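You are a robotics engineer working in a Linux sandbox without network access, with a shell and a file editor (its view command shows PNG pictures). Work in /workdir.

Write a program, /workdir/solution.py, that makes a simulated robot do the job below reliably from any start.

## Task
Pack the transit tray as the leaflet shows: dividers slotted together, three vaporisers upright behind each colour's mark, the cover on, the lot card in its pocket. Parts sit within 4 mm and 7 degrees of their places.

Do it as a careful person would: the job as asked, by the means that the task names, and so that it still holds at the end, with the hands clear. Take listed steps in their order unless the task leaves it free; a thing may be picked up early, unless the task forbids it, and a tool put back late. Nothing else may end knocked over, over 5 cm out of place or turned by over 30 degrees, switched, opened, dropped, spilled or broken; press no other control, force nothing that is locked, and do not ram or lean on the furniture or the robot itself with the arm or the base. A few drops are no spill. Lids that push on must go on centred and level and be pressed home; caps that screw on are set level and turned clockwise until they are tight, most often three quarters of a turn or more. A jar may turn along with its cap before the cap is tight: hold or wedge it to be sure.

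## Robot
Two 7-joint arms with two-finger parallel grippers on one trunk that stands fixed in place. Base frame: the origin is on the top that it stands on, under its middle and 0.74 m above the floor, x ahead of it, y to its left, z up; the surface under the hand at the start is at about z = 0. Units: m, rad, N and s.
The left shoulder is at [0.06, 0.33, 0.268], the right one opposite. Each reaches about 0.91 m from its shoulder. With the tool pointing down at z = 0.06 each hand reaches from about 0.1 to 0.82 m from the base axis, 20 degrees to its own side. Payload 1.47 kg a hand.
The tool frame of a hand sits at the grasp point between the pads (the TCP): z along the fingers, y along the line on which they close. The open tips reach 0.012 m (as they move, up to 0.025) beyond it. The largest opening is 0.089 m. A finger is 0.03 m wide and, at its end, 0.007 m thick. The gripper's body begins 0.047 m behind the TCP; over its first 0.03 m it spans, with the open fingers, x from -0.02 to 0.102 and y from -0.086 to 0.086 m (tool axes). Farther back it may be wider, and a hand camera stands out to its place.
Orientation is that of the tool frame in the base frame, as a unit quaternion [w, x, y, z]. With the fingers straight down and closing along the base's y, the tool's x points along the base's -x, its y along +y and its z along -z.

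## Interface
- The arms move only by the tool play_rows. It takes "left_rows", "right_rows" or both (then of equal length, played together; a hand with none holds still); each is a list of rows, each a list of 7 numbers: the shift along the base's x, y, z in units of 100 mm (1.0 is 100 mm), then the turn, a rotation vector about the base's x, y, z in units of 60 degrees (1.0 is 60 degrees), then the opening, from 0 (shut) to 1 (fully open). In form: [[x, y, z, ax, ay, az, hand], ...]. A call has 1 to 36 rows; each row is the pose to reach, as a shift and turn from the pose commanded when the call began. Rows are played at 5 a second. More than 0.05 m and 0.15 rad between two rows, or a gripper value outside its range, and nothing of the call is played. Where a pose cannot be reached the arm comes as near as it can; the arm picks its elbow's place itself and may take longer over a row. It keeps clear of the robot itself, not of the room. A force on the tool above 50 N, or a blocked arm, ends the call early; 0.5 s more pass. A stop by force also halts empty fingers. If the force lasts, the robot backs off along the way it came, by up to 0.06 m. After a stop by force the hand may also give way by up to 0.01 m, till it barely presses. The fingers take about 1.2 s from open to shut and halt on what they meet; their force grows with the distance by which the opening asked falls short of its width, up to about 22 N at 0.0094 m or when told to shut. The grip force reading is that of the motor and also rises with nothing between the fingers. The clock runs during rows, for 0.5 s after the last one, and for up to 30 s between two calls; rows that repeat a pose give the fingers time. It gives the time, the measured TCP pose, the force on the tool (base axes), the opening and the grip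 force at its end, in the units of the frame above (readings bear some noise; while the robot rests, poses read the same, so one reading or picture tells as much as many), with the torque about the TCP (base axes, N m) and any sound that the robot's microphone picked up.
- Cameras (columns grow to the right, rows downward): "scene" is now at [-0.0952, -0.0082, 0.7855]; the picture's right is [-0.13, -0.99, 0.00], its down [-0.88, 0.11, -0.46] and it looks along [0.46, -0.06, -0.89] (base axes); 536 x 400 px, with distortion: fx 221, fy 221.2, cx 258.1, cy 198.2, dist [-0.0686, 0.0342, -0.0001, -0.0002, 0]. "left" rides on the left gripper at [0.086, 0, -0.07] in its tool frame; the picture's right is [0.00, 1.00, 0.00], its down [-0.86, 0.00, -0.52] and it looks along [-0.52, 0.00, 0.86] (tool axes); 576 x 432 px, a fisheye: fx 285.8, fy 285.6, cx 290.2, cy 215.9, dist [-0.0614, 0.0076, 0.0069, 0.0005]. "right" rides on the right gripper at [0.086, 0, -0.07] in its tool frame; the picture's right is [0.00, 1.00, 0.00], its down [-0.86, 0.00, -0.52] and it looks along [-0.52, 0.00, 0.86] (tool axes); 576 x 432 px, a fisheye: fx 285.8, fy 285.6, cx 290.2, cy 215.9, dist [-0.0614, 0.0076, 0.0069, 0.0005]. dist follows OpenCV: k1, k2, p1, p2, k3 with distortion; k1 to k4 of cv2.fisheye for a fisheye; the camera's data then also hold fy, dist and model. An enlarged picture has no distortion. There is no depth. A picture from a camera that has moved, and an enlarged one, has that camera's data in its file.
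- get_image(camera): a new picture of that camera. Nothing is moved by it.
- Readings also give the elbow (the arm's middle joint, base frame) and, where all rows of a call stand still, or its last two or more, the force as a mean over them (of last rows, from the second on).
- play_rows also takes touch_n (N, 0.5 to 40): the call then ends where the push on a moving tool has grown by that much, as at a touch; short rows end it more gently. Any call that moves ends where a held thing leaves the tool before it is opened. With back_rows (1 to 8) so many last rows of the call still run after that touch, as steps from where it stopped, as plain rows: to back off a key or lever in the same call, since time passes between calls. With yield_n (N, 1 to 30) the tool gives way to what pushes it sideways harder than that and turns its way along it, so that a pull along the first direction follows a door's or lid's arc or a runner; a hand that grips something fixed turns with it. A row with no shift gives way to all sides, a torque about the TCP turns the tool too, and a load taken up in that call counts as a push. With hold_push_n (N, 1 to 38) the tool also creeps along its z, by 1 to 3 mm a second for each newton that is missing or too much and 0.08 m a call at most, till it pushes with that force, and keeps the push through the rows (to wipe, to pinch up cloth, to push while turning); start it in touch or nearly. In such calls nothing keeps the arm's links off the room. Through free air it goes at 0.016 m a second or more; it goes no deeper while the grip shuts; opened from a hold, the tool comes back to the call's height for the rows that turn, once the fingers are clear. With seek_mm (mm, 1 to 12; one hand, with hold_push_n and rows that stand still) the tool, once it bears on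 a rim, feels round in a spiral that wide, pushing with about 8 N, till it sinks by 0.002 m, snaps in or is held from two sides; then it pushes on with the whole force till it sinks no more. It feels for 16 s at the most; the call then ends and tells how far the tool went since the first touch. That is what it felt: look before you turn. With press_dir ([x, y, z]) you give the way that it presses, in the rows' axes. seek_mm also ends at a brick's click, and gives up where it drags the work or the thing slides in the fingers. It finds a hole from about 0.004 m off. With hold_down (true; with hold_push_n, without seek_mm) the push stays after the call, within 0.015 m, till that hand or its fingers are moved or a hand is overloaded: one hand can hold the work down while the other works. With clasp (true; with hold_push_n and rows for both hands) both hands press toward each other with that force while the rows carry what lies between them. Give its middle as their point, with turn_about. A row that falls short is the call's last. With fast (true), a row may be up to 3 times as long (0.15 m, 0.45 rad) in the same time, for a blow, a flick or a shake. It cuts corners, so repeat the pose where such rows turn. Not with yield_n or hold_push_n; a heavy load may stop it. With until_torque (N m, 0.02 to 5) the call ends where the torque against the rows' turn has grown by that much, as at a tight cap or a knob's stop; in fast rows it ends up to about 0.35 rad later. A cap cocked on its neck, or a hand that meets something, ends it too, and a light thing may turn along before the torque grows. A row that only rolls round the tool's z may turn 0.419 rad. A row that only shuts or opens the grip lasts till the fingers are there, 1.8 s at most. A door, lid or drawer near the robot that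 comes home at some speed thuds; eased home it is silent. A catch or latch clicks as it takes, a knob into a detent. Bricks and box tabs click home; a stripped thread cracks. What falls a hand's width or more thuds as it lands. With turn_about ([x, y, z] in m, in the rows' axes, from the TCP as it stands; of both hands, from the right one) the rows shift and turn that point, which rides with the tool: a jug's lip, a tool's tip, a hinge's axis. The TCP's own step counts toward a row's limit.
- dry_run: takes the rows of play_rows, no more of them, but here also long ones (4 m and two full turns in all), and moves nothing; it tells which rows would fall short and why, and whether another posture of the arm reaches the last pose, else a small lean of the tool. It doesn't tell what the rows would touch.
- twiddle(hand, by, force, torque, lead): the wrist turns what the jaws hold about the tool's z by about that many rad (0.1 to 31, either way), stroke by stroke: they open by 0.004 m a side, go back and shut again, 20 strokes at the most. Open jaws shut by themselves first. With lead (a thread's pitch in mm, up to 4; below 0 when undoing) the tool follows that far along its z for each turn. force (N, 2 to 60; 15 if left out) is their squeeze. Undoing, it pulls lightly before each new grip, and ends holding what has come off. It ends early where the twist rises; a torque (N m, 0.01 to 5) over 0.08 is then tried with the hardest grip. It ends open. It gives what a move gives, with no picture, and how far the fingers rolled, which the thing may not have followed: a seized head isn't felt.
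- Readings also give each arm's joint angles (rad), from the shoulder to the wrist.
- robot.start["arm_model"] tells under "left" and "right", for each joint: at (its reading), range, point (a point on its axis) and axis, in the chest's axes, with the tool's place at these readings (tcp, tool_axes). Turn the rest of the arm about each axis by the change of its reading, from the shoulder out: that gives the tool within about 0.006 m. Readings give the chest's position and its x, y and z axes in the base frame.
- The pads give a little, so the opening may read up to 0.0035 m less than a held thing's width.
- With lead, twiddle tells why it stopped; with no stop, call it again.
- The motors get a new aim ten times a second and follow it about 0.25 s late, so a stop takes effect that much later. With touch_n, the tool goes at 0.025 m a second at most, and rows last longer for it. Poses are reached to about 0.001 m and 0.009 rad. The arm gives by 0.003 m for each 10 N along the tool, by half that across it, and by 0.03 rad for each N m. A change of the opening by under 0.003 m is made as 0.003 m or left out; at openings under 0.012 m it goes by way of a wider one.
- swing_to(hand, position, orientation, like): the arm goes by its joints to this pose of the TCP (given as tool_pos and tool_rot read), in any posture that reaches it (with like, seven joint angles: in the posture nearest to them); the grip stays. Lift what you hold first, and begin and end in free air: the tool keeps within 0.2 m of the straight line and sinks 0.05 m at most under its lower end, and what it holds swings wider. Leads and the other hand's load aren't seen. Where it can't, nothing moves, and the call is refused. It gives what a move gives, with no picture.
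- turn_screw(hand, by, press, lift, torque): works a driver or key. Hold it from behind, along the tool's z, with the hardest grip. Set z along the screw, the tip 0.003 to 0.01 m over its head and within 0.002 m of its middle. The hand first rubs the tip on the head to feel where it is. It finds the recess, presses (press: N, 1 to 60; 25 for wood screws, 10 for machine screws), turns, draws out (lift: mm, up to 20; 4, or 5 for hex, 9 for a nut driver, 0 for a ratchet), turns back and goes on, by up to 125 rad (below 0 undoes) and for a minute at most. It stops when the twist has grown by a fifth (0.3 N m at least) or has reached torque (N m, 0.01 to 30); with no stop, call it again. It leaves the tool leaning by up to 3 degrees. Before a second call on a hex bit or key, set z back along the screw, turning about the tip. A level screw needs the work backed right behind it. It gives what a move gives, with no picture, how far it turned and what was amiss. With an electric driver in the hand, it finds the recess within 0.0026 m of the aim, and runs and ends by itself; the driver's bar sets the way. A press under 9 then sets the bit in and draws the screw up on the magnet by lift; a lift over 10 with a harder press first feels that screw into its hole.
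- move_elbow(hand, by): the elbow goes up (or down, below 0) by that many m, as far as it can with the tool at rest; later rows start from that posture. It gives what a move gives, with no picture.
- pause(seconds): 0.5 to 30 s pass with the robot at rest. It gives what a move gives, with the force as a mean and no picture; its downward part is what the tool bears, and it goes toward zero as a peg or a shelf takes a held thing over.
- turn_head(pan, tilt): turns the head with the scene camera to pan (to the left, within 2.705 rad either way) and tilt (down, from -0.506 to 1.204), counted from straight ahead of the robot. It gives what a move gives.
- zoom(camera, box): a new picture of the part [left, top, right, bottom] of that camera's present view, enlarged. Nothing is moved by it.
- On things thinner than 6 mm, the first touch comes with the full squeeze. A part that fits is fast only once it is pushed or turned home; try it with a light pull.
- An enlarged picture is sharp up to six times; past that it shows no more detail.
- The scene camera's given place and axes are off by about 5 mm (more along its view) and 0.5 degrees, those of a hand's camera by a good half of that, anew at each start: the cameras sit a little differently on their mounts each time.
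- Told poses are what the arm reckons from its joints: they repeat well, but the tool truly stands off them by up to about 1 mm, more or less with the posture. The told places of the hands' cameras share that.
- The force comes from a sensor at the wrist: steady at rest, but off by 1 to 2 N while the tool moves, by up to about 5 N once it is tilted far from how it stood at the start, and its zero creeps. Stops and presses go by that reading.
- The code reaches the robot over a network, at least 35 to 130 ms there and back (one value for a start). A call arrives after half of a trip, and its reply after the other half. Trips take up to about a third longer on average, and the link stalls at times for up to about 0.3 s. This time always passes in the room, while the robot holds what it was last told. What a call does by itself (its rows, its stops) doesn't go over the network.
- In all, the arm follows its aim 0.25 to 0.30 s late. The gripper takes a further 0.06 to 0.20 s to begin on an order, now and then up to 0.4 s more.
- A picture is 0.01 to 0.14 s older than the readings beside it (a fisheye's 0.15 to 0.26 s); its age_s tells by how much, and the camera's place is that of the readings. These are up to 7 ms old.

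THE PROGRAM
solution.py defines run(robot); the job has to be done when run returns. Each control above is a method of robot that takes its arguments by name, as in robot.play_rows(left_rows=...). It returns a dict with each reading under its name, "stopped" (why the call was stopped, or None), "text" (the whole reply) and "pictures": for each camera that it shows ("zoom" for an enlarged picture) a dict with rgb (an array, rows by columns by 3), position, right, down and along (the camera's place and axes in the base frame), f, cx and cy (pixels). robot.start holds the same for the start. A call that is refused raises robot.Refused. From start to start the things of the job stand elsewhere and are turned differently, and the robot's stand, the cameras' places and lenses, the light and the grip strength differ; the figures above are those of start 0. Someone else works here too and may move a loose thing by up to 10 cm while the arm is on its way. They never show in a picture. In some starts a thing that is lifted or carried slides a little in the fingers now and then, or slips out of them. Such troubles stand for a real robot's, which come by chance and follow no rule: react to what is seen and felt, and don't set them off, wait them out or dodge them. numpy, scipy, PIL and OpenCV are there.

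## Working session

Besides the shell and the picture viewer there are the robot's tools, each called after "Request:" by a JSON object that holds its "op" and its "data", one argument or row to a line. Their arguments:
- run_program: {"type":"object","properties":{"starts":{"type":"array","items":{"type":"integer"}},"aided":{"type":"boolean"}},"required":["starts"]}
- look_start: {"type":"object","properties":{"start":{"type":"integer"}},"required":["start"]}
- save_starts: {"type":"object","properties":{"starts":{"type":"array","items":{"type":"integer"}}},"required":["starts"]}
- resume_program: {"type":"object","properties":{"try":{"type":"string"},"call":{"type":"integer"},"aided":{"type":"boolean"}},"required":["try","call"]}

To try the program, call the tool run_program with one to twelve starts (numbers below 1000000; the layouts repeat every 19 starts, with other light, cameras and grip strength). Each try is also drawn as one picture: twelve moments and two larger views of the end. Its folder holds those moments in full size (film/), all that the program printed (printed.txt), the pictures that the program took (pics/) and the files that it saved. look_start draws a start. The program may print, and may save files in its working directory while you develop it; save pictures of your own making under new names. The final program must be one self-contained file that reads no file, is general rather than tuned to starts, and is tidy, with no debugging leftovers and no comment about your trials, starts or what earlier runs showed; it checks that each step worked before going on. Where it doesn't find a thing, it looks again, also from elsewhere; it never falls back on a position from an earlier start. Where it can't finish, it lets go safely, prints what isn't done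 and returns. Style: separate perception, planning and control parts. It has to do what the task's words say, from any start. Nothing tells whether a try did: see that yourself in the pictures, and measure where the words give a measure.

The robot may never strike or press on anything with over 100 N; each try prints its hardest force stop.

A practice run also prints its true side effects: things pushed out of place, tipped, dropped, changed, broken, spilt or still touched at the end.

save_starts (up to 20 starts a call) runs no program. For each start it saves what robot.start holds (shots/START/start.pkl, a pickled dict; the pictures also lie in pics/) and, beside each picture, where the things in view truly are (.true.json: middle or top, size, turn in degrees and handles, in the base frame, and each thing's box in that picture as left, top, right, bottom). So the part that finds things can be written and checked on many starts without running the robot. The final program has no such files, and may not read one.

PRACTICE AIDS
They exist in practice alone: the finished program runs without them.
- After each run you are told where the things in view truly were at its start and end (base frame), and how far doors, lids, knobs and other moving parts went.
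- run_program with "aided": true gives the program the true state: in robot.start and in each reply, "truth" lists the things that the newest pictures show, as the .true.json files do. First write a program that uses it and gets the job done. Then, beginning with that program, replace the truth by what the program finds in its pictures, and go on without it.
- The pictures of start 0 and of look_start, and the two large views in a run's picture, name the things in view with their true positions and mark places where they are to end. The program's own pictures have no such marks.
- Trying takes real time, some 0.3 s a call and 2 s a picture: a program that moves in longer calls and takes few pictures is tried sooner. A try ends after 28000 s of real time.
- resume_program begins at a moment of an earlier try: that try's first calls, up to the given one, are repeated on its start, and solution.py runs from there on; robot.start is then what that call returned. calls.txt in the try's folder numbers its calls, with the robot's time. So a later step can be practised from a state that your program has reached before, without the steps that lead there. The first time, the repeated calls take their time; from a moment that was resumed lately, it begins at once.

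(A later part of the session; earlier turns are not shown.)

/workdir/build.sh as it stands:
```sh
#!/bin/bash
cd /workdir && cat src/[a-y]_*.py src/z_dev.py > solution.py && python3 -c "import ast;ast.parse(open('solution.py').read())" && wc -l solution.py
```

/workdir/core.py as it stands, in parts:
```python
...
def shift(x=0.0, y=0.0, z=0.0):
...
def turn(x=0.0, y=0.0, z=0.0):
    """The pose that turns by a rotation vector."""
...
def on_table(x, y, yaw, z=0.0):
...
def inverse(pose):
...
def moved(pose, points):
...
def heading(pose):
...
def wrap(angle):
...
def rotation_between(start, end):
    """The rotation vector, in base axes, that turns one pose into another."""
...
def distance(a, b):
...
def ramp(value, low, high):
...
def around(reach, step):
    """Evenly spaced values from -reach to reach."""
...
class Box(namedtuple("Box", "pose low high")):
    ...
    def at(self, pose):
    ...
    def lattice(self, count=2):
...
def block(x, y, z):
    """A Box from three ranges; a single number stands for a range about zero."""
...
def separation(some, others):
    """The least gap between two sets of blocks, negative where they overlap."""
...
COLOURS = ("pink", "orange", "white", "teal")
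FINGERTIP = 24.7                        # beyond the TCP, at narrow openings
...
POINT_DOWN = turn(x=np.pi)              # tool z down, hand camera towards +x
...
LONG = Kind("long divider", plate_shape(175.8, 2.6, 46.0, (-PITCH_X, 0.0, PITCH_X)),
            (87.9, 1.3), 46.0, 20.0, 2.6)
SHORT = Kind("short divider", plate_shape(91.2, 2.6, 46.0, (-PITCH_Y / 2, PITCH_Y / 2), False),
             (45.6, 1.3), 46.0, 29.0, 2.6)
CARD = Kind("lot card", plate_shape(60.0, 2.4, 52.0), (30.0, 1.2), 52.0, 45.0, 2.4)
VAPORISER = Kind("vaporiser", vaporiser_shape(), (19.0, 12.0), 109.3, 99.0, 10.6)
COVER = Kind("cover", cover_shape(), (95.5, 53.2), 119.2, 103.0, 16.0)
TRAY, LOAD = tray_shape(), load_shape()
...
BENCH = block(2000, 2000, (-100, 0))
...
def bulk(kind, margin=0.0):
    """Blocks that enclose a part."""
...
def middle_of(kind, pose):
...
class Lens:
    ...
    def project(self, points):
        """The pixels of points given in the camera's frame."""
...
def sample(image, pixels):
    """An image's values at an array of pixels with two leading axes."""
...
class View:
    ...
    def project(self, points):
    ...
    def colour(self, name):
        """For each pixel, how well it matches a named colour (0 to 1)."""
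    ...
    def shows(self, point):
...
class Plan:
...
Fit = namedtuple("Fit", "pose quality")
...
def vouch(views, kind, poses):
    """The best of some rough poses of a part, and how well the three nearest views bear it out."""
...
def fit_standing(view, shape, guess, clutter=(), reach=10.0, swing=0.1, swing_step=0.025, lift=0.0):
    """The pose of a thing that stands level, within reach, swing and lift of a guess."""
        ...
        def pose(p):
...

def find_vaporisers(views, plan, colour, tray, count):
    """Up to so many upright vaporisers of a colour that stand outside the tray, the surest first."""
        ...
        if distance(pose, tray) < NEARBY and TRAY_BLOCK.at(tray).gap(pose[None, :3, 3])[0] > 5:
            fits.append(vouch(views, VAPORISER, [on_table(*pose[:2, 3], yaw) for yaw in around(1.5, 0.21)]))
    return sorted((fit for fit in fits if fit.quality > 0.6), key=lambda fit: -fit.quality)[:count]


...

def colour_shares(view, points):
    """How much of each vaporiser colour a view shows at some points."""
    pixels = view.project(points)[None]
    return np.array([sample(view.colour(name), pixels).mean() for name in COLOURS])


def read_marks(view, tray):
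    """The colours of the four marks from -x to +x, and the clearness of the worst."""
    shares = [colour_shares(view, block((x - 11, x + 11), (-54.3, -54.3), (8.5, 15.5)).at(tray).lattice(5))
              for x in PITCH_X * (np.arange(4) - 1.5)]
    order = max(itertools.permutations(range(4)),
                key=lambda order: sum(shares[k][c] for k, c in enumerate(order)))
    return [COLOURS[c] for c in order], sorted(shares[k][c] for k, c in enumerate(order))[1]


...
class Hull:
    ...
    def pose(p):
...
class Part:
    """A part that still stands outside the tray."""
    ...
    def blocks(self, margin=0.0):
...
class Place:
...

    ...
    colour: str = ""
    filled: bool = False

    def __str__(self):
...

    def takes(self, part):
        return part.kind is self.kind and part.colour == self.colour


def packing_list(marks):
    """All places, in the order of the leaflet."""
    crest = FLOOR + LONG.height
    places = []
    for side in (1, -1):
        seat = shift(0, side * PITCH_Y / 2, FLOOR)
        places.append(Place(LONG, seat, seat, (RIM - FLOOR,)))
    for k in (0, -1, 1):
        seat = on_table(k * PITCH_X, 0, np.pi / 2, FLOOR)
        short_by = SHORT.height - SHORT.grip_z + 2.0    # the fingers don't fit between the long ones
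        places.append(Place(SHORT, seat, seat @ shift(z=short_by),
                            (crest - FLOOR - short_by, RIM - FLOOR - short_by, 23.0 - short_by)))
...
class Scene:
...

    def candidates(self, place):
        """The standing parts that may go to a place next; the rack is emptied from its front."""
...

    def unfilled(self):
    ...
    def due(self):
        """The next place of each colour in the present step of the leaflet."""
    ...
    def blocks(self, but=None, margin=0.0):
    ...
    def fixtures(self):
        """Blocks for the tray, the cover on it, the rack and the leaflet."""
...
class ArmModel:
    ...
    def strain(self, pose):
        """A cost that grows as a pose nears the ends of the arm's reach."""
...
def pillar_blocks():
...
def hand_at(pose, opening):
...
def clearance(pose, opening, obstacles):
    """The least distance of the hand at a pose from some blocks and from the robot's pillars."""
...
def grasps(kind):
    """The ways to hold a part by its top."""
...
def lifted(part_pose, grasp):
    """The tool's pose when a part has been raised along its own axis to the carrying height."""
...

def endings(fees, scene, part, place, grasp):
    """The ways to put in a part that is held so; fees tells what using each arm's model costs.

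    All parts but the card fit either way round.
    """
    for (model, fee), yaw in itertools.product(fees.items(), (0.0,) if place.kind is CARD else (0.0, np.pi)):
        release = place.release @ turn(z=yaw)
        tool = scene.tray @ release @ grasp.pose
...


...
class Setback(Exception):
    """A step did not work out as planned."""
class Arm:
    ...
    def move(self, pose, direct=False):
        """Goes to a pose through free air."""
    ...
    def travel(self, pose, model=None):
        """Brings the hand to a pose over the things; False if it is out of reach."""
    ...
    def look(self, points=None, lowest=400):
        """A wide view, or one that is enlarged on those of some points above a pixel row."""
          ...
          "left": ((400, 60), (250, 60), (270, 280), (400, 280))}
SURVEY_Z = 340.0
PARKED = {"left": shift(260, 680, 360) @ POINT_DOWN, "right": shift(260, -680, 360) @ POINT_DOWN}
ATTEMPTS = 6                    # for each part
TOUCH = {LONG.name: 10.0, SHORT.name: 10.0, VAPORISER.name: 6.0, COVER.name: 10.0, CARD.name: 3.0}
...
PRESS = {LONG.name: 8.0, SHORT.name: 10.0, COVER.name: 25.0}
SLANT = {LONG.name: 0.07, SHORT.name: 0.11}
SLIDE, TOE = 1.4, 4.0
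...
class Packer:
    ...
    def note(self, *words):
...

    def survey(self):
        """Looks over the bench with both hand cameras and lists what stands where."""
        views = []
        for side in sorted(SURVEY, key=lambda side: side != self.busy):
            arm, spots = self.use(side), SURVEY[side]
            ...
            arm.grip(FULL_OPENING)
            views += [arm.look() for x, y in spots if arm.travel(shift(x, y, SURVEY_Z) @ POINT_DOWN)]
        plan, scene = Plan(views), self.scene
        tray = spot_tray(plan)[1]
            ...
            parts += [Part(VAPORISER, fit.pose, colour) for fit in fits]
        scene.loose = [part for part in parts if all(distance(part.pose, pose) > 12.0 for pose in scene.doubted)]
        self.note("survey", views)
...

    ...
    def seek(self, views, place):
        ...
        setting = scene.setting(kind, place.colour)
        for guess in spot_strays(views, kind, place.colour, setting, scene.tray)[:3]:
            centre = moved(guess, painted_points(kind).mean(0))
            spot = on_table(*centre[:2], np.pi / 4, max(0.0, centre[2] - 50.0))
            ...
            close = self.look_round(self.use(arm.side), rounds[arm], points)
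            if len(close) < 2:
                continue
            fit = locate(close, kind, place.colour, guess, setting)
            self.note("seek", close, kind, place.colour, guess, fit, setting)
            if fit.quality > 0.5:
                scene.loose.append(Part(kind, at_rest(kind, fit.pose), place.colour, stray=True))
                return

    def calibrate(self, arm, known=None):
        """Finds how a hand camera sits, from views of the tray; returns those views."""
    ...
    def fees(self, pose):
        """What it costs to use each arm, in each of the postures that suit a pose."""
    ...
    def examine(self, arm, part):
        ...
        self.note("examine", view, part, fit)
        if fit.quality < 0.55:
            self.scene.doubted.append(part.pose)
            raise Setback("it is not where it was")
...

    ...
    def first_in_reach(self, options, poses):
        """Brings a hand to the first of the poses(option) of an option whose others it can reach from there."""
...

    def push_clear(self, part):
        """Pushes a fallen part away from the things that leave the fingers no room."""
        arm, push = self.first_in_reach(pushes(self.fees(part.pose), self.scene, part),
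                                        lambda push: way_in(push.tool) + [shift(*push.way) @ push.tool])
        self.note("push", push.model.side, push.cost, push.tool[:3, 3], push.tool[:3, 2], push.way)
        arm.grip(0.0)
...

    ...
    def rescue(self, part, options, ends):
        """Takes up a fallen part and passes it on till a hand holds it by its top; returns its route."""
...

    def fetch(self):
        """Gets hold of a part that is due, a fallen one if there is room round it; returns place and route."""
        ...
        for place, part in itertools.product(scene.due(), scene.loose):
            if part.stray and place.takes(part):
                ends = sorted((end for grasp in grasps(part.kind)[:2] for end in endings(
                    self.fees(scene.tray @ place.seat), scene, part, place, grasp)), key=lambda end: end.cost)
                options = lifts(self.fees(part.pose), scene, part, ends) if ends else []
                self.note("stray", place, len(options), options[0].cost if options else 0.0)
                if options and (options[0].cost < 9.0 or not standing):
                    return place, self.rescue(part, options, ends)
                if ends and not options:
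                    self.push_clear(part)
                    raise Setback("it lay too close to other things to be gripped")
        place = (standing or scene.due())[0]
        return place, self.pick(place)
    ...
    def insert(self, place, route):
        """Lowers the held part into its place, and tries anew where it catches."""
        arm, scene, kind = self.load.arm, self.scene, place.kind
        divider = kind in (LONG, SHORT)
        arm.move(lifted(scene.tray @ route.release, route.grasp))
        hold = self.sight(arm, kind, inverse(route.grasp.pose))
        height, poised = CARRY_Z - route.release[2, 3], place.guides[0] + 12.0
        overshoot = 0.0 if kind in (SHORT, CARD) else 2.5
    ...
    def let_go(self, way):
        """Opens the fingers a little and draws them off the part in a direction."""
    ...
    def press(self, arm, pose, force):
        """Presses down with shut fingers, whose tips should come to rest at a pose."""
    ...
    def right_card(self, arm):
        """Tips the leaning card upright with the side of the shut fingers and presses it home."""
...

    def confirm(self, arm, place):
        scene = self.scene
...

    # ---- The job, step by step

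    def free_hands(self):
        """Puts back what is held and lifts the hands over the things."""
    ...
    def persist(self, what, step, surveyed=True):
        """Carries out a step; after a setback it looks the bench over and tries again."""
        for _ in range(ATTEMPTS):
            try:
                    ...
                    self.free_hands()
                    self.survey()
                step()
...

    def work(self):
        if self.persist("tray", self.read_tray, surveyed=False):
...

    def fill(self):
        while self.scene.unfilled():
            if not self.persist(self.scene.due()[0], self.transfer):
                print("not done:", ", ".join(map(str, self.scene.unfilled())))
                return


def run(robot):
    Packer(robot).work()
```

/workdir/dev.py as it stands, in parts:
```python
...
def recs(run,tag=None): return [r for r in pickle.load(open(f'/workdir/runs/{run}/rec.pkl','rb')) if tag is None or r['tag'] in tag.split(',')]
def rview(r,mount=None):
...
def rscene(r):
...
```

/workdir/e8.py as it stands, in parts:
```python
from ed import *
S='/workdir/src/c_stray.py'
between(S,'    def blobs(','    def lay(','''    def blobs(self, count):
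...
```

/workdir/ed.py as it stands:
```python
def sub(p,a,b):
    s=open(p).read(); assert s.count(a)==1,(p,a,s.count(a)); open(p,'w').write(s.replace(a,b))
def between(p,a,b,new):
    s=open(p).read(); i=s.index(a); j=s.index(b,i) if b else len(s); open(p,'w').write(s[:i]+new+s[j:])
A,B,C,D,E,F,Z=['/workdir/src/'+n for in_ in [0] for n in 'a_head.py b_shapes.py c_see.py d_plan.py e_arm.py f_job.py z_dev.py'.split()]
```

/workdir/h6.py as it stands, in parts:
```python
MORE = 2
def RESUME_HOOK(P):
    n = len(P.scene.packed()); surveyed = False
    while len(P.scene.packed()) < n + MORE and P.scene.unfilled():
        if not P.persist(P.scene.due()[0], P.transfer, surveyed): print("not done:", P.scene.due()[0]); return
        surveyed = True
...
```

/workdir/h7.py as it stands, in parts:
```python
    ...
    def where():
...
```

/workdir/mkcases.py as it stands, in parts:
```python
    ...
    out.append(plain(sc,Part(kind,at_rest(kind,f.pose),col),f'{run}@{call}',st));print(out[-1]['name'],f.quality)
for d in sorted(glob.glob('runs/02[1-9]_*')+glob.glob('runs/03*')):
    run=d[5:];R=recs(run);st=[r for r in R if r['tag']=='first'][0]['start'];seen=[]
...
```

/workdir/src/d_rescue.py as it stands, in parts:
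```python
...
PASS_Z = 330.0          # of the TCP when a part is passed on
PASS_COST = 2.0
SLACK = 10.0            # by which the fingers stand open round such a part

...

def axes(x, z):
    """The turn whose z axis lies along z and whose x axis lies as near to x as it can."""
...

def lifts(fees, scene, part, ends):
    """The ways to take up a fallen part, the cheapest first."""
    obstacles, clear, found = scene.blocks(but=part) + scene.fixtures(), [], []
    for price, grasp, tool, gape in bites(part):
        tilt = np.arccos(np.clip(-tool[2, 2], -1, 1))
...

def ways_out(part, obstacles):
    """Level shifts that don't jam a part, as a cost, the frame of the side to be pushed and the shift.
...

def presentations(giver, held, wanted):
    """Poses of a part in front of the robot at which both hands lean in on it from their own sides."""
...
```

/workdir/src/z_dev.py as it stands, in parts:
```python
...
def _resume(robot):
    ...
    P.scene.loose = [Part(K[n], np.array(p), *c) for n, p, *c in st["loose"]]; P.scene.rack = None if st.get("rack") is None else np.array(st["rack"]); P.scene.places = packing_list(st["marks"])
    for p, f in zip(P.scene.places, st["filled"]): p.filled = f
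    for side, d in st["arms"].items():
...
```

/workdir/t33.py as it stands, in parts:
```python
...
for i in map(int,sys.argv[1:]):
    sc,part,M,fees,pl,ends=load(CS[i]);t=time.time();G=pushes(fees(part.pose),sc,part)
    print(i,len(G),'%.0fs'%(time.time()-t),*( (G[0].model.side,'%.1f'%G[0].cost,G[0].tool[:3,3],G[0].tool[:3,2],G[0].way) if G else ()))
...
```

View /workdir/v/m.jpg

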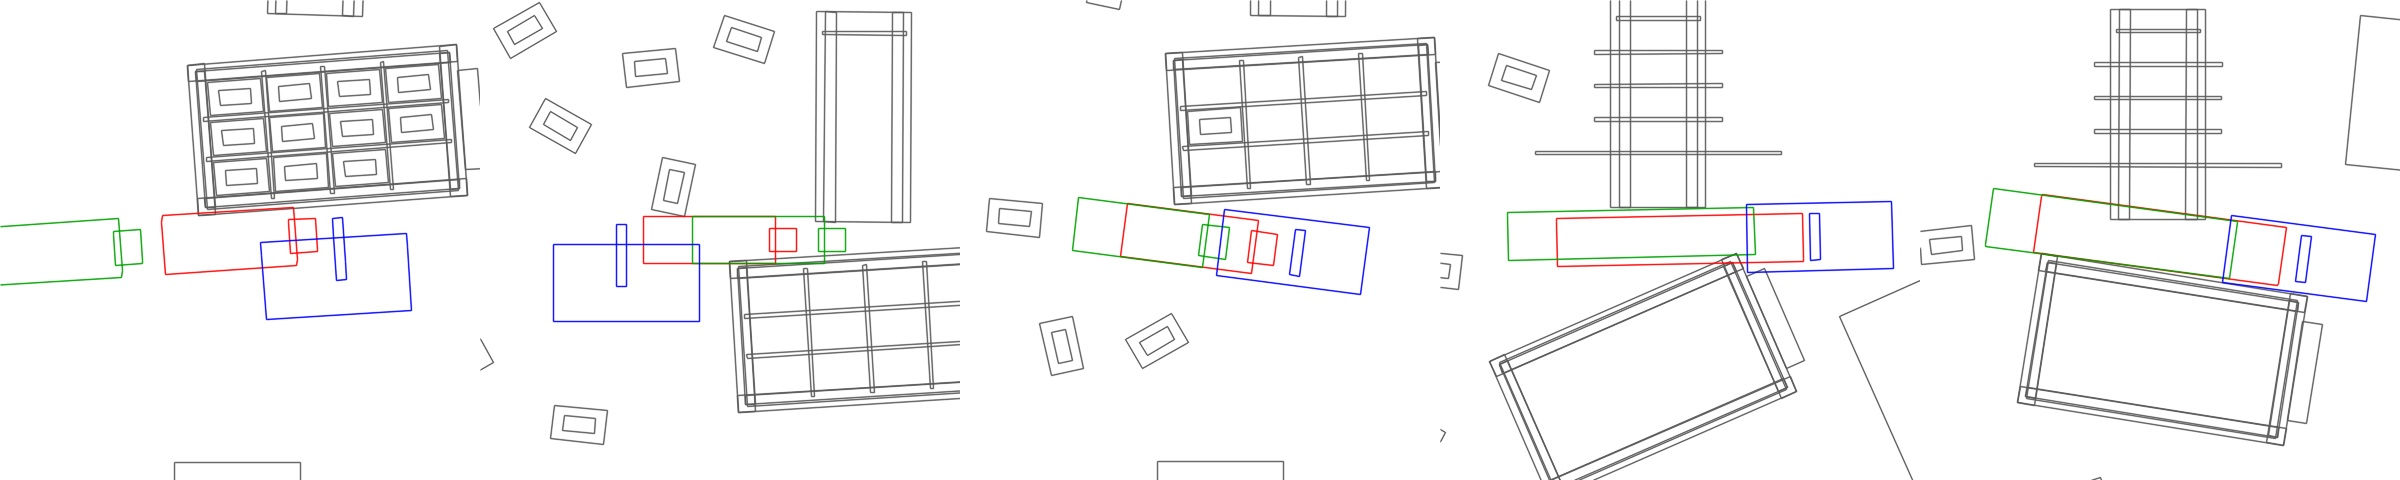

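```bash
cd /workdir && cat > e1.py <<'EOF'
from ed import *
R='/workdir/src/d_rescue.py'
between(R,"def ways_out(","def presentations(",'''def ways_out(part, obstacles, quarter, length):
    """Level shifts of a length that don't jam a part, each with a cost and the frame of the side to be pushed."""
    def room(way):
        return separation([b.at(shift(*way)) for b in part.blocks()], obstacles)

    middle, along = middle_of(part.kind, part.pose), part.pose[:3, 2 if part.kind is VAPORISER else 0]
    corners, tight = np.vstack([b.lattice() for b in part.blocks()]), min(room((0, 0, 0)), 0.0)
    z = max(corners[:, 2].min(), 0.0) + min(0.4 * np.ptp(corners[:, 2]), 8.0)
    side = on_table(*middle[:2], np.arctan2(along[1], along[0]) + quarter * np.pi / 2, z)
    for drift in around(0.31, 0.15):
        way = (side @ turn(z=drift))[:3, 0] * length
        gaps = [room(way * t) for t in (0.1, 0.2, 0.4, 0.6, 0.8, 1.0)]
        if min(gaps) > tight - 3.0:
            cost = length / 60 + 3 * abs(drift) - min(*gaps, tight) - 0.1 * min(gaps[-1], 20.0)
            yield cost, side @ shift(moved(inverse(side), corners)[:, 0].min()), way


def pushers(obstacles, side, way):
    """The poses, each with a cost, from which the shut fingers can push a side of a part along a way."""
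    for yaw, (aside, lean) in itertools.product(
            np.arange(4) * np.pi / 2, ((0.0, 0.0), (6.0, 0.0), (-6.0, 0.0), (5.0, -0.3), (-5.0, 0.3))):
        behind = 12.0 + 8.0 * abs(np.cos(yaw))
        tool = side @ shift(-behind, aside) @ turn(x=lean) @ turn(z=yaw) @ shift(z=FINGERTIP) @ POINT_DOWN
        poses = [shift(*way * t) @ tool for t in (1.0, 0.67, 0.33, 0.0)] + way_in(tool)[:2]
        gap = min(clearance(pose, 0.0, obstacles) for pose in poses)
        if gap > 0.5 and separation(hand_at(tool, 0.0), [BENCH]) > -0.5:
            yield 0.15 * abs(aside) + abs(lean) + 2 * ramp(gap, 8.0, 0.0), tool


def pushes(fees, scene, part, ends):
    """The ways to push a part to where it can be gripped, or at least elsewhere, the cheapest first."""
    obstacles, found = scene.blocks(but=part) + scene.fixtures() + pillar_blocks(), []
    for quarter, length in itertools.product(range(4), (40.0, 65.0, 95.0, 130.0)):
        clear = sorted((Push(price + cost, None, tool, way)
                        for price, side, way in ways_out(part, obstacles, quarter, length)
                        for cost, tool in pushers(obstacles, side, way)), key=lambda push: push.cost)
        if not clear:
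            continue
        after = lifts(fees, scene, part, ends, shift(*clear[0].way))
        for push, (model, fee) in itertools.product(clear[:8], fees.items()):
            cost = push.cost + fee + max(model.strain(shift(*push.way * t) @ push.tool) for t in (0.0, 1.0))
            if np.isfinite(cost):
                found.append(push._replace(cost=cost + (after[0].cost if after else HOPELESS), model=model))
    return sorted(found, key=lambda push: push.cost)


''')
sub(R,'''def lifts(fees, scene, part, ends):
    """The ways to take up a fallen part, the cheapest first."""''','''def lifts(fees, scene, part, ends, pushed=np.eye(4)):
    """The ways to take up a fallen part, as it lies or once it has been pushed, the cheapest first."""''')
sub(R,"in bites(part):","in bites(Part(part.kind, pushed @ part.pose)):")
sub(R,"PASS_COST = 2.0\n","PASS_COST, HOPELESS = 2.0, 20.0\n")
sub(F,'''    def push_clear(self, part):
        """Pushes a fallen part away from the things that leave the fingers no room."""
        arm, push = self.first_in_reach(pushes(self.fees(part.pose), self.scene, part),
                                        lambda push: way_in(push.tool) + [shift(*push.way) @ push.tool])
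''','''    def push_clear(self, options):
        """Pushes a fallen part away from the things that leave the fingers no room."""
        arm, push = self.first_in_reach(options, lambda push: way_in(push.tool) + [shift(*push.way) @ push.tool])
''')
sub(F,'''                if ends and not options:
                    self.push_clear(part)
                    raise Setback("it lay too close to other things to be gripped")
''','''                options = pushes(self.fees(part.pose), scene, part, ends) if ends else []
                if not standing or (options and options[0].cost < 12.0):
                    self.push_clear(options)
                    raise Setback("it lay too close to other things to be gripped")
''')
EOF
python3 e1.py; sed -i 's/pushes(fees(part.pose),sc,part)/pushes(fees(part.pose),sc,part,ends)/' t33.py; python3 t33.py 0 7 8 9 10
```

```text
0 114 19s left 6.5 [196.25 -69.09  31.6 ] [ 0.29  0.02 -0.96] [-2.62 39.91  0.  ]
   then 15 2.9881382875476565
7 0 3s
8 52 13s left 4.5 [194.35 -51.78  32.7 ] [ 0.  0. -1.] [-6.83 39.41  0.  ]
   then 6 4.479926418363608
9 54 25s right 11.0 [ 337.32 -405.71   32.7 ] [ 0. -0. -1.] [-0.92 39.99  0.  ]
   then 76 9.650654042827231
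10 24 5s left 8.3 [ 289.59 -171.34   32.7 ] [ 0.  0. -1.] [ 5.28 39.65  0.  ]
   then 10 7.076835704164134
```

```bash
cd /workdir && python3 resume.py 021_start0 618 h6.py
```

```text
2369 solution.py
resume at call 618
```

Request:
{"op": "resume_program", "data": {
  "try": "021_start0",
  "call": 618,
  "aided": true
}}

```text
start 0: the program ran to its end; ended at 1462 s after 241 calls; force stops 0; side effects: none; picture: runs/024_start0/film.png
truly, at the start (base frame, m): transit tray middle [0.286, -0.068, 0.019], turned -86.0 degrees; long divider middle [0.379, -0.056, 0.027], turned -91.0 degrees; long divider middle [0.403, -0.057, 0.027], turned -91.0 degrees; short divider middle [0.427, -0.057, 0.027], turned -91.0 degrees; short divider middle [0.451, -0.057, 0.027], turned -91.0 degrees; short divider middle [0.475, -0.057, 0.027], turned -91.0 degrees; lot card middle [0.499, -0.058, 0.03], turned -91.0 degrees; pink vaporiser middle [0.5, 0.184, 0.055], turned -63.0 degrees; pink vaporiser middle [0.354, 0.175, 0.055], turned -67.0 degrees; pink vaporiser middle [0.12, 0.176, 0.055], turned -114.0 degrees; orange vaporiser middle [0.431, 0.159, 0.055], turned -120.0 degrees; orange vaporiser middle [0.13, 0.044, 0.055], turned -59.0 degrees; orange vaporiser middle [0.127, 0.111, 0.055], turned 14.0 degrees; white vaporiser middle [0.217, 0.146, 0.055], turned -90.0 degrees; white vaporiser middle [0.492, 0.028, 0.055], turned -108.0 degrees; white vaporiser middle [0.473, 0.094, 0.055], turned -88.0 degrees
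truly, at the end (base frame, m): transit tray middle [0.288, -0.067, 0.019], turned -86.0 degrees; long divider middle [0.302, -0.059, 0.027], turned 94.0 degrees; long divider middle [0.273, -0.061, 0.027], turned -86.0 degrees; short divider middle [0.287, -0.06, 0.027], turned -176.0 degrees; short divider middle [0.285, -0.018, 0.027], turned 4.0 degrees; short divider middle [0.29, -0.103, 0.027], turned 4.0 degrees; lot card middle [0.498, -0.058, 0.03], turned -90.0 degrees; pink vaporiser middle [0.284, 0.003, 0.059], turned 94.0 degrees; pink vaporiser middle [0.351, 0.046, 0.019], turned 0.0 degrees; pink vaporiser middle [0.312, 0.006, 0.059], turned -86.0 degrees; orange vaporiser middle [0.286, -0.039, 0.059], turned -86.0 degrees; orange vaporiser middle [0.13, 0.044, 0.055], turned -59.0 degrees; orange vaporiser middle [0.127, 0.111, 0.055], turned 14.0 degrees; white vaporiser middle [0.217, 0.146, 0.055], turned -90.0 degrees; white vaporiser middle [0.492, 0.028, 0.055], turned -108.0 degrees; white vaporiser middle [0.473, 0.094, 0.055], turned -88.0 degrees
pink vaporiser: it lay too close to other things to be gripped
packed 8
```

```bash
cd /workdir; grep "^\[" runs/024_start0/log.txt | cut -c1-200 | grep -v "survey"
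```

```text
[ 671 1132.7] seek pink vaporiser 4 mid [203.   14.5  12. ] z [-0.13, -0.99, -0.0] from guess 2 mm 8 deg q 0.74 ('TRUE', [0.0, -0.5, -0.0], 'tilt', 90, 'vs 90')
[ 696 1168.8] seek pink vaporiser 4 mid [350.2  46.5  18.8] z [0.0, -1.0, 0.0] from guess 2 mm 12 deg q 0.73 ('TRUE', [0.8, -0.5, 0.2], 'tilt', 90, 'vs 90')
[ 696 1168.8] ===== pink vaporiser
[ 696 1168.8] stray pink vaporiser 0 0.0
[ 701 1189.0] push right 5.0 [194.5 -51.6  32.7] [ 0.  0. -1.] [-6.9 39.4  0. ]
[ 705 1206.0] pushed [187.8 -12.8  33.6] False [ 0.5 -0.5 -0.1]
[ 707 1208.3] SETBACK it lay too close to other things to be gripped
[ 761 1296.9] seek pink vaporiser 4 mid [205.1  47.3  12.2] z [-0.13, -0.99, 0.0] from guess 1 mm 8 deg q 0.66 ('TRUE', [0.9, -0.3, -0.2], 'tilt', 90, 'vs 90')
[ 786 1333.2] seek pink vaporiser 4 mid [350.2  46.5  19. ] z [0.0, -1.0, -0.0] from guess 3 mm 15 deg q 0.78 ('TRUE', [0.8, -0.5, 0.0], 'tilt', 90, 'vs 90')
[ 786 1333.2] ===== pink vaporiser
[ 786 1333.2] stray pink vaporiser 6 4.4
[ 787 1338.4] REFUSED swing_to it found no way there; nothing moved
[ 794 1352.5] lift left 0.0 cost 4.4 w 38.0 gape 38.0 at [208.2  72.3 -97.2] z 29 tilt 0 tips [ 0.  -7.8 29.5] dir [ 0. -1.  0.]
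[ 798 1363.0] gripped 37.5 21.3 [-0.6 -0.5  1.4]
[ 801 1368.9] exchange cost 0.0 w 10.6 tips [ 0. -0. 99.] dir [ 0. -0. -1.] giver [310.   39.3 302.7] [ 0.  -0.7 -0.7] taker [ 0.   0.7 -0.7]
[ 817 1385.2] seek pink vaporiser 3 mid [309.5   9.  308.1] z [-0.0, -0.71, 0.7] from guess 1 mm 1 deg q 0.82 ('TRUE', [0.5, -0.0, -0.1], 'tilt', 45, 'vs 45')
[ 821 1395.9] gripped 10.8 [ 0.1  0.1 -0.2] [-0.7 -0.4  1. ]
[ 831 1407.3] sight hold [-0.5 -0.4  0.  -0.1  0.  -0. ] q 0.96 tray [-0.4 -0.9  0.2] q 0.79
[ 833 1417.8]   lowered  at [ 0.7 -0.9  0.1 -0.1 -0.1  0. ] F [-1.4  0.2  3.5] T [15.  0.  2.] w 10.8
[ 837 1421.7] confirm [-0.3  0.8  0.4] q 0.95
[ 837 1421.7] ===== pink vaporiser
[ 837 1421.7] stray pink vaporiser 0 0.0
[ 842 1432.4] route right 0.0 cost 0.2 w 10.6 grasp [432.1 160.4  60.2] tilt 0 
[ 845 1435.1] examine orange vaporiser [430.8 158.9  60.3] moved [-1.3 -1.5  0.1] q 0.95
[ 848 1441.2] gripped 10.8 21.4 [ 0.3 -0.2  0.1]
[ 852 1447.2] sight hold [ 0.   0.  -0.   0.2  0.   0.1] q 0.94 tray [-0.2  0.1  0. ] q 0.80
[ 854 1458.0]   lowered STOP at [0.  0.1 0.3 0.3 0.2 0.1] F [-0.6 -0.4  0.4] T [12.6 -6.8  1. ] w 10.8
[ 858 1461.8] confirm [-0.1 -0.3  0.2] q 0.91
[ 858 1461.8] end; real 695 s
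```

```bash
cd /workdir && cat > t34.py <<'EOF'
from dev import *
import collections
own=collections.defaultdict(list);conf=collections.defaultdict(list);ex=collections.defaultdict(list)
for d in sorted(glob.glob('runs/01[056]_*')+glob.glob('runs/02[1-9]_*')):
    run=d[5:]
    try: R=recs(run,'examine,confirm')
    except Exception: continue
    for r in R:
        if r['tag']=='confirm':
            pl=packing_list(r['state']['marks'])[r['place']];dv=inverse(r['state']['tray']@pl.seat)@r['fit'][0]
            conf[pl.kind.name].append((r['fit'][1],np.linalg.norm(dv[:2,3]),abs(np.degrees(heading(dv)))))
        else:
            ex[r['kind']].append(r['fit'][1])
            if r['kind']=='vaporiser' and r['fit'][1]>0.4:
                v=rview(r);s=colour_shares(v,block(9,4,(99,108)).at(r['fit'][0]).lattice(4));i=COLOURS.index(r['colour'])
                own[r['colour']].append((s[i],np.delete(s,i).max(),r['fit'][1],run,r['call']))
for c,L in own.items():
    L.sort(key=lambda x:x[0]-x[1]);print(c,len(L),[('%.2f %.2f q%.2f'%x[:3],*x[3:]) for x in L[:3]])
for k,L in conf.items(): a=np.array(L);print('confirm',k,len(a),'q',np.sort(a[:,0])[:5],'off',np.sort(a[:,1])[-3:],'deg',np.sort(a[:,2])[-3:])
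for k,L in ex.items(): a=np.sort(L);print('examine',k,len(a),a[a<0.72][-12:])
EOF
python3 t34.py
```

```text
pink 81 [('0.50 0.01 q0.46', '021_start0', 626), ('0.60 0.02 q0.97', '016_start72', 243), ('0.64 0.00 q0.92', '016_start69', 275)]
orange 82 [('0.28 0.01 q0.89', '010_start22', 303), ('0.31 0.00 q0.88', '016_start70', 309), ('0.37 0.00 q0.95', '016_start62', 366)]
white 75 [('0.86 0.00 q0.93', '015_start47', 713), ('0.86 0.00 q0.89', '016_start63', 415), ('0.87 0.00 q0.92', '015_start53', 1102)]
teal 70 [('0.30 0.01 q0.85', '016_start70', 445), ('0.32 0.00 q0.90', '015_start47', 760), ('0.33 0.00 q0.84', '010_start22', 450)]
confirm long divider 69 q [0.45 0.65 0.65 0.68 0.69] off [3.01 3.08 4.06] deg [0.32 0.32 0.34]
confirm short divider 84 q [0.83 0.84 0.85 0.85 0.85] off [3.76 4.28 5.15] deg [0.93 1.01 1.15]
confirm vaporiser 295 q [0.83 0.83 0.85 0.85 0.85] off [1.46 1.63 1.85] deg [0.96 1.01 1.13]
confirm cover 19 q [0.48 0.49 0.51 0.53 0.6 ] off [0.89 1.01 1.56] deg [0.36 0.38 0.48]
confirm lot card 17 q [0.74 0.89 0.94 0.94 0.95] off [3.03 3.09 3.24] deg [0.18 0.18 0.19]
examine long divider 85 [0.15 0.15 0.17 0.33 0.58 0.59]
examine short divider 111 [0.29 0.31]
examine vaporiser 308 [0.46]
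examine cover 21 [0.7]
examine lot card 17 []
```

```bash
cd /workdir && cp -r src v/src_pre_finish && cat > e1.py <<'EOF'
from ed import *
R='/workdir/src/d_rescue.py';S='/workdir/src/c_stray.py'
# colour check
sub(C,'''def find_vaporisers(''','''def colour_shares(view, points):
    """How much of each vaporiser colour a view shows at some points."""
    pixels = view.project(points)[None]
    return np.array([sample(view.colour(name), pixels).mean() for name in COLOURS])


def tint(views, pose):
    """The colour that some views show on the top of a standing vaporiser."""
    spots = block(8, 3, (88, 104)).at(pose).lattice(3)
    shares = [colour_shares(view, spots) * view.shows(spots.mean(0)) for view in views]
    return COLOURS[np.sum(shares, axis=0).argmax()]


def find_vaporisers(''')
s=open(C).read();i=s.rindex('def colour_shares');j=s.index('def read_marks');open(C,'w').write(s[:i]+s[j:])
sub(C,'''            fits.append(vouch(views, VAPORISER, [on_table(*pose[:2, 3], yaw) for yaw in around(1.5, 0.21)]))
    return sorted((fit for fit in fits if fit.quality > 0.6), key=lambda fit: -fit.quality)[:count]''','''            fit = vouch(views, VAPORISER, [on_table(*pose[:2, 3], yaw) for yaw in around(1.5, 0.21)])
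            if fit.quality > 0.6 and tint(views, fit.pose) == colour:
                fits.append(fit)
    return sorted(fits, key=lambda fit: -fit.quality)[:count]''')
sub(F,'''        if fit.quality < 0.55:
''','''        if fit.quality < 0.55 or kind is VAPORISER and (fit.quality < 0.65 or tint([view], fit.pose) != part.colour):
''')
# places that hold a part already
sub(D,'''    filled: bool = False
''','''    tried: bool = False         # a part has been brought to it
    filled: bool = False
''')
sub(D,'''        return part.kind is self.kind and part.colour == self.colour
''','''        return part.kind is self.kind and part.colour == self.colour

    def holds(self, tray, part):
        """Whether a part sits here already."""
        seats = [tray @ self.seat @ turn(z=yaw) for yaw in ways_round(self.kind)]
        return self.takes(part) and any(
            distance(seat, part.pose) < 3.0 and np.linalg.norm(rotation_between(seat, part.pose)) < 0.09
            for seat in seats)


def ways_round(kind):
    """All parts but the card fit either way round."""
    return (0.0,) if kind is CARD else (0.0, np.pi)
''')
between(D,"def endings(","        release = place.release",'''def endings(fees, scene, part, place, grasp):
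    """The ways to put in a part that is held so; fees tells what using each arm's model costs."""
    for (model, fee), yaw in itertools.product(fees.items(), ways_round(place.kind)):
''')
# surveys from other places, doubted guesses last
sub(F,"SURVEY_Z = 340.0\n","SURVEY_Z = 340.0\nELSEWHERE = ((0, 0, 0.0), (0, 0, 0.0), (25, 45, 0.35), (-10, -45, -0.35))    # x, y and yaw of later surveys\n")
sub(F,'''    def survey(self):
        """Looks over the bench with both hand cameras and lists what stands where."""
        views = []
''','''    def survey(self, attempt):
        """Looks over the bench with both hand cameras and lists what stands where."""
        views, (dx, dy, yaw) = [], ELSEWHERE[attempt % len(ELSEWHERE)]
''')
sub(F,"            views += [arm.look() for x, y in spots if arm.travel(shift(x, y, SURVEY_Z) @ POINT_DOWN)]\n",
"            poses = [on_table(x + dx, y + dy, yaw, SURVEY_Z) @ POINT_DOWN for x, y in spots]\n            views += [arm.look() for pose in poses if arm.travel(pose)]\n")
sub(F,"        for _ in range(ATTEMPTS):","        for attempt in range(ATTEMPTS):")
sub(F,"self.survey()","self.survey(attempt)")
sub(F,'''        for guess in spot_strays(views, kind, place.colour, setting, scene.tray)[:3]:
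''','''        guesses = spot_strays(views, kind, place.colour, setting, scene.tray)
        guesses.insert(0 if place.tried else len(guesses), scene.tray @ place.seat)
        for guess in sorted(guesses, key=scene.doubts)[:4]:
''')
sub(F,'''            if len(close) < 2:
                continue
            fit = locate(close, kind, place.colour, guess, setting)
''','''            fit = locate(close, kind, place.colour, guess, setting) if len(close) > 1 else Fit(guess, 0.0)
''')
sub(F,'''stray=True))
                return
''','''stray=True))
                return
            scene.doubted.append(guess)
''')
sub(F,"if all(distance(part.pose, pose) > 12.0 for pose in scene.doubted)]","if not scene.doubts(part.pose)]")
sub(D,'''    def candidates(self, place):''','''    def doubts(self, pose):
        return sum(distance(pose, other) < 12.0 for other in self.doubted)

    def candidates(self, place):''')
sub(F,'''        divider = kind in (LONG, SHORT)
        arm.move(lifted(scene.tray @ route.release, route.grasp))
''','''        divider = kind in (LONG, SHORT)
        arm.move(lifted(scene.tray @ route.release, route.grasp))
        place.tried = True
''')
sub(F,'''    def fetch(self):''','''    def ends(self, part, place):
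        """The ways to put a part in when a hand holds it by its top, the cheapest first."""
        fees = self.fees(self.scene.tray @ place.seat)
        ends = [end for grasp in grasps(part.kind)[:2] for end in endings(fees, self.scene, part, place, grasp)]
        if not ends:
            raise Setback("no arm can take it to its place")
        return sorted(ends, key=lambda end: end.cost)

    def fetch(self):''')
between(F,"                ends = sorted((end for grasp in grasps(part.kind)[:2] for end in endings(","                self.note(\"stray\"",'''                ends = self.ends(part, place)
                options = lifts(self.fees(part.pose), scene, part, ends)
''')
sub(F,"pushes(self.fees(part.pose), scene, part, ends) if ends else []","pushes(self.fees(part.pose), scene, part, ends)")
between(F,"    def confirm(self","    # ---- The job, step by step",'''    def press_home(self, arm, place):
        top = self.scene.tray @ place.seat @ shift(z=place.kind.height)
        if abs(wrap(heading(top) - heading(arm.aim))) > np.pi / 2:
            top = top @ turn(z=np.pi)
        if self.press(arm, top, PRESS[place.kind.name]) > 3.5:
            raise Setback("it does not sit right down")

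    def seen_in_place(self, arm, place):
        scene = self.scene
        seat = scene.tray @ place.seat
        view = arm.look(np.vstack([b.at(seat).lattice() for b in bulk(place.kind, 10.0)]))
        clutter = scene.blocks(but=place, margin=1.0) + [b.at(scene.tray) for b in TRAY.solids]
        fit = fit_standing(view, place.kind.shape, seat, clutter, 4.0, 0.03, 0.03)
        self.note("confirm", view, place, fit, clutter)
        return fit.quality > SEEN[place.kind.name]

    def finish(self, arm, place):
        """Brings home a part that has been let go, and checks by a picture that it is there."""
        for _ in range(3 if place.kind is CARD else 1):
            if place.kind is CARD:
                self.right_card(arm)
            elif place.kind is not VAPORISER:
                self.press_home(arm, place)
            if self.seen_in_place(arm, place):
                return
        raise Setback("it is not seen in its place")

    def adopt(self, part, place):
        """Presses home a part that has been found in its place."""
        if place.kind.name in PRESS:
            arm, _ = self.first_in_reach(
                self.ends(part, place), lambda end: [lifted(self.scene.tray @ end.release, end.grasp),
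                                                     self.scene.tray @ end.release @ end.grasp.pose])
            self.press_home(arm, place)
        self.scene.loose.remove(part)

    def transfer(self):
        """Fills the next place."""
        scene = self.scene
        self.note("start", scene.due()[0])
        for place, part in itertools.product(scene.due(), scene.loose):
            if place.holds(scene.tray, part):
                self.adopt(part, place)
                break
        else:
            place, route = self.fetch()
            arm = self.load.arm
            self.insert(place, route)
            self.let_go((scene.tray @ route.release)[:3, 2])
            self.finish(arm, place)
        place.filled = True
        scene.doubted, scene.fumbled = [], []

''')
sub(F,"SLANT = {","SEEN = {LONG.name: 0.42, SHORT.name: 0.55, VAPORISER.name: 0.6, COVER.name: 0.33, CARD.name: 0.6}\nSLANT = {")
between(F,"    def work(self):","def run(robot)",'''    def fill(self):
        while self.scene.unfilled() and self.persist(self.scene.due()[0], self.transfer):
            pass

    def work(self):
        if self.persist("tray", self.read_tray, surveyed=False):
            self.fill()
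        try:
            self.free_hands()
        except (Setback, self.refused) as setback:
            print(setback)
        if self.scene.unfilled() or not self.scene.places:
            print("not done:", ", ".join(map(str, self.scene.unfilled())) or "nothing is packed")


''')
sub(F,"ATTEMPTS = 6 ","ATTEMPTS = 8 ")
sub(Z,"    for p, f in zip(P.scene.places, st[\"filled\"]): p.filled = f","    for p, f in zip(P.scene.places, st[\"filled\"]): p.filled = f") 
EOF
python3 e1.py && ./build.sh && cat > t35.py <<'EOF'
from dev import *
n=0
for d in sorted(glob.glob('runs/01[56]_*')):
    run=d[5:];R=recs(run,'survey');calls=sorted(set(r['call'] for r in R));bad=[]
    for c in calls[:3]:
        rs=[r for r in R if r['call']==c];V=[rview(r) for r in rs];sc=rscene(rs[0])
        for p in sc.loose:
            if p.kind is VAPORISER:
                n+=1;t=tint(V,p.pose)
                if t!=p.colour: bad.append((c,p.colour,t,p.pose[:2,3].round().tolist()))
    if bad: print(run,bad)
print(n)
EOF
python3 t35.py
```

```text
2429 solution.py
506
```

```bash
cd /workdir && sed -i 's/MORE = 2/MORE = 1/' h6.py && python3 resume.py 021_start14 133 h6.py
```

```text
2429 solution.py
resume at call 133
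```

Request:
{"op": "resume_program", "data": {
  "try": "021_start14",
  "call": 133,
  "aided": true
}}

```text
start 14: the program ran to its end; ended at 544 s after 151 calls; force stops 0; side effects: none; picture: runs/025_start14/film.png
truly, at the start (base frame, m): transit tray middle [0.242, -0.287, 0.019], turned -66.0 degrees; long divider middle [0.372, -0.29, 0.027], turned -90.0 degrees; long divider middle [0.396, -0.29, 0.027], turned -90.0 degrees; short divider middle [0.42, -0.29, 0.027], turned -90.0 degrees; short divider middle [0.444, -0.29, 0.027], turned -90.0 degrees; short divider middle [0.468, -0.29, 0.027], turned -90.0 degrees; lot card middle [0.492, -0.29, 0.03], turned -90.0 degrees; pink vaporiser middle [0.506, 0.008, 0.055], turned -111.0 degrees; pink vaporiser middle [0.378, -0.042, 0.055], turned -78.0 degrees; pink vaporiser middle [0.192, -0.046, 0.055], turned -130.0 degrees; orange vaporiser middle [0.471, -0.109, 0.055], turned -67.0 degrees; orange vaporiser middle [0.197, -0.116, 0.055], turned -116.0 degrees; orange vaporiser middle [0.253, -0.086, 0.055], turned -119.0 degrees; white vaporiser middle [0.308, -0.046, 0.055], turned -74.0 degrees; white vaporiser middle [0.451, -0.191, 0.055], turned -111.0 degrees; white vaporiser middle [0.409, -0.1, 0.055], turned -84.0 degrees
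truly, at the end (base frame, m): transit tray middle [0.242, -0.287, 0.019], turned -66.0 degrees; long divider middle [0.339, -0.307, 0.016], turned -89.0 degrees; long divider middle [0.253, -0.275, 0.027], turned -66.0 degrees; short divider middle [0.42, -0.29, 0.027], turned -90.0 degrees; short divider middle [0.444, -0.29, 0.027], turned -90.0 degrees; short divider middle [0.468, -0.29, 0.027], turned -90.0 degrees; lot card middle [0.492, -0.29, 0.03], turned -90.0 degrees; pink vaporiser middle [0.506, 0.008, 0.055], turned -111.0 degrees; pink vaporiser middle [0.378, -0.042, 0.055], turned -78.0 degrees; pink vaporiser middle [0.192, -0.046, 0.055], turned -130.0 degrees; orange vaporiser middle [0.471, -0.109, 0.055], turned -67.0 degrees; orange vaporiser middle [0.197, -0.116, 0.055], turned -116.0 degrees; orange vaporiser middle [0.253, -0.086, 0.055], turned -119.0 degrees; white vaporiser middle [0.308, -0.046, 0.055], turned -74.0 degrees; white vaporiser middle [0.451, -0.191, 0.055], turned -111.0 degrees; white vaporiser middle [0.409, -0.1, 0.055], turned -84.0 degrees
long divider: it lay too close to other things to be gripped
packed 1
```

```bash
cd /workdir; grep "^\[" runs/025_start14/log.txt | cut -c1-200 | grep -v "survey"
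```

```text
[ 186  317.4] seek  long divider 4 mid [ 335.2 -305.7   16.3] z [-0.7, -0.02, 0.71] from guess 2 mm 4 deg q 0.58 ('TRUE', [1.8, -1.3, 0.7], 'tilt', 44, 'vs 45')
[ 186  317.4] ===== long divider
[ 186  317.4] stray long divider 54 10.2
[ 191  352.8] push right 11.5 [ 337.5 -405.6   32.7] [ 0. -0. -1.] [-0.9 40.   0. ]
[ 194  362.4] pushed [ 338.2 -405.6   37.6] True [-0.2 -0.5 -0.2]
[ 196  364.6] SETBACK it lay too close to other things to be gripped
[ 251  456.0] seek  long divider 4 mid [ 336.9 -305.8   14.9] z [-0.77, -0.01, 0.63] from guess 2 mm 178 deg q 0.58 ('TRUE', [2.1, -1.2, 1.1], 'tilt', 51, 'vs 51')
[ 251  456.0] ===== long divider
[ 251  456.0] stray long divider 28 10.6
[ 256  492.4] route right 2.8 cost 0.8 w 2.6 grasp [ 397.2 -290.3  -90. ] tilt 0 
[ 259  495.6] examine  long divider [ 397.8 -290.4  -89.8] moved [ 0.6 -0.1  0.1] q 0.85
[ 262  504.8] gripped 2.3 18.9 [-0.9 -0.6 -0.1]
[ 266  509.9] sight hold [-0.1  0.6 -0.  -0.   0.  -0.1] q 0.78 tray [ 1.1  1.6 -0.2] q 0.67
[ 270  516.4] sight hold [ 0.  -0.1 -0.  -0.1  0.  -0. ] q 0.81 tray [ 0.3  0.3 -0.1] q 0.65
[ 273  521.6]   toe  at [-1.6 -0.1 33.2 -0.   3.9 -0.1] F [ 0.6  0.3 -0.2] T [ 2.1 10.   3. ] w 2.3
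[ 274  523.0]   slid  at [ 0.5 -0.1 33.6 -0.   4.1 -0.1] F [-0.9  0.3 -0.1] T [5.8 8.4 5. ] w 2.3
[ 275  525.7]   heel  at [ 1.   0.2 27.2  0.1  0.2 -0. ] F [-1.1 -0.2  0.2] T [ 1.5  5.9 -1. ] w 2.3
[ 276  528.7]   lowered STOP at [-0.4  0.5  0.1  0.1  0.2 -0. ] F [ 0.1 -0.5  0.5] T [5.8 8.4 3. ] w 2.3
[ 281  541.0] pressed True -0.1 [ 0.1 -0.8  1. ]
[ 284  543.8] confirm [-0.3  0.3 -0. ] q 0.75
[ 284  543.8] end; real 666 s
```

```bash
cd /workdir && cat > e1.py <<'EOF'
from ed import *
R='/workdir/src/d_rescue.py'
sub(R,"behind = 12.0 + 8.0 * abs(np.cos(yaw))","behind = 18.0 + 3.0 * abs(np.cos(yaw))")
sub(R,"poses = [shift(*way * t) @ tool for t in (1.0, 0.67, 0.33, 0.0)] + way_in(tool)[:2]","poses = [shift(*way * t) @ tool for t in (1.0, 0.67, 0.33, 0.0)] + way_in(tool)[:2]")
sub(R,"(40.0, 65.0, 95.0, 130.0)","(48.0, 72.0, 100.0, 135.0)")
sub(R,"shift(*clear[0].way))","shift(*clear[0].way * (1 - 8.0 / length)))")
between(F,"                options = lifts(self.fees(part.pose), scene, part, ends)","        place = (standing",'''                fees = self.fees(part.pose)
                grips = lifts(fees, scene, part, ends)
                shoves = pushes(fees, scene, part, ends) if cheapest(grips) > EASY else []
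                self.note("stray", place, len(grips), cheapest(grips), cheapest(shoves))
                if standing and min(cheapest(grips), cheapest(shoves)) > EASY:
                    continue
                if cheapest(grips) <= cheapest(shoves):
                    return place, self.rescue(part, grips, ends)
                self.push_clear(shoves)
                raise Setback("it lay too close to other things to be gripped")
''')
sub(R,"PASS_COST, HOPELESS = 2.0, 20.0\n","PASS_COST, EASY, HOPELESS = 2.0, 9.0, 20.0\n")
sub(R,'''def axes(x, z):''','''def cheapest(options):
    return options[0].cost if options else np.inf


def axes(x, z):''')
sub(F,'''            if part.stray and place.takes(part):
''','''            if part.stray and place.takes(part):
''')
EOF
python3 e1.py; sed -i 's/MORE = 1/MORE = 2/' h6.py; python3 resume.py 021_start14 133 h6.py
```

```text
2435 solution.py
resume at call 133
```

Request:
{"op": "resume_program", "data": {
  "try": "021_start14",
  "call": 133,
  "aided": true
}}

```text
start 14: the program ran to its end; ended at 633 s after 197 calls; force stops 0; side effects: none; picture: runs/026_start14/film.png
truly, at the start (base frame, m): transit tray middle [0.242, -0.287, 0.019], turned -66.0 degrees; long divider middle [0.372, -0.29, 0.027], turned -90.0 degrees; long divider middle [0.396, -0.29, 0.027], turned -90.0 degrees; short divider middle [0.42, -0.29, 0.027], turned -90.0 degrees; short divider middle [0.444, -0.29, 0.027], turned -90.0 degrees; short divider middle [0.468, -0.29, 0.027], turned -90.0 degrees; lot card middle [0.492, -0.29, 0.03], turned -90.0 degrees; pink vaporiser middle [0.506, 0.008, 0.055], turned -111.0 degrees; pink vaporiser middle [0.378, -0.042, 0.055], turned -78.0 degrees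; pink vaporiser middle [0.192, -0.046, 0.055], turned -130.0 degrees; orange vaporiser middle [0.471, -0.109, 0.055], turned -67.0 degrees; orange vaporiser middle [0.197, -0.116, 0.055], turned -116.0 degrees; orange vaporiser middle [0.253, -0.086, 0.055], turned -119.0 degrees; white vaporiser middle [0.308, -0.046, 0.055], turned -74.0 degrees; white vaporiser middle [0.451, -0.191, 0.055], turned -111.0 degrees; white vaporiser middle [0.409, -0.1, 0.055], turned -84.0 degrees
truly, at the end (base frame, m): transit tray middle [0.243, -0.288, 0.019], turned -66.0 degrees; long divider middle [0.227, -0.287, 0.027], turned -66.0 degrees; long divider middle [0.253, -0.276, 0.027], turned -66.0 degrees; short divider middle [0.42, -0.29, 0.027], turned -90.0 degrees; short divider middle [0.444, -0.29, 0.027], turned -90.0 degrees; short divider middle [0.468, -0.29, 0.027], turned -90.0 degrees; lot card middle [0.492, -0.29, 0.03], turned -90.0 degrees; pink vaporiser middle [0.506, 0.008, 0.055], turned -111.0 degrees; pink vaporiser middle [0.378, -0.042, 0.055], turned -78.0 degrees; pink vaporiser middle [0.192, -0.046, 0.055], turned -130.0 degrees; orange vaporiser middle [0.471, -0.109, 0.055], turned -67.0 degrees; orange vaporiser middle [0.197, -0.116, 0.055], turned -116.0 degrees; orange vaporiser middle [0.253, -0.086, 0.055], turned -119.0 degrees; white vaporiser middle [0.308, -0.046, 0.055], turned -74.0 degrees; white vaporiser middle [0.451, -0.191, 0.055], turned -111.0 degrees; white vaporiser middle [0.409, -0.1, 0.055], turned -84.0 degrees
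packed 2
```

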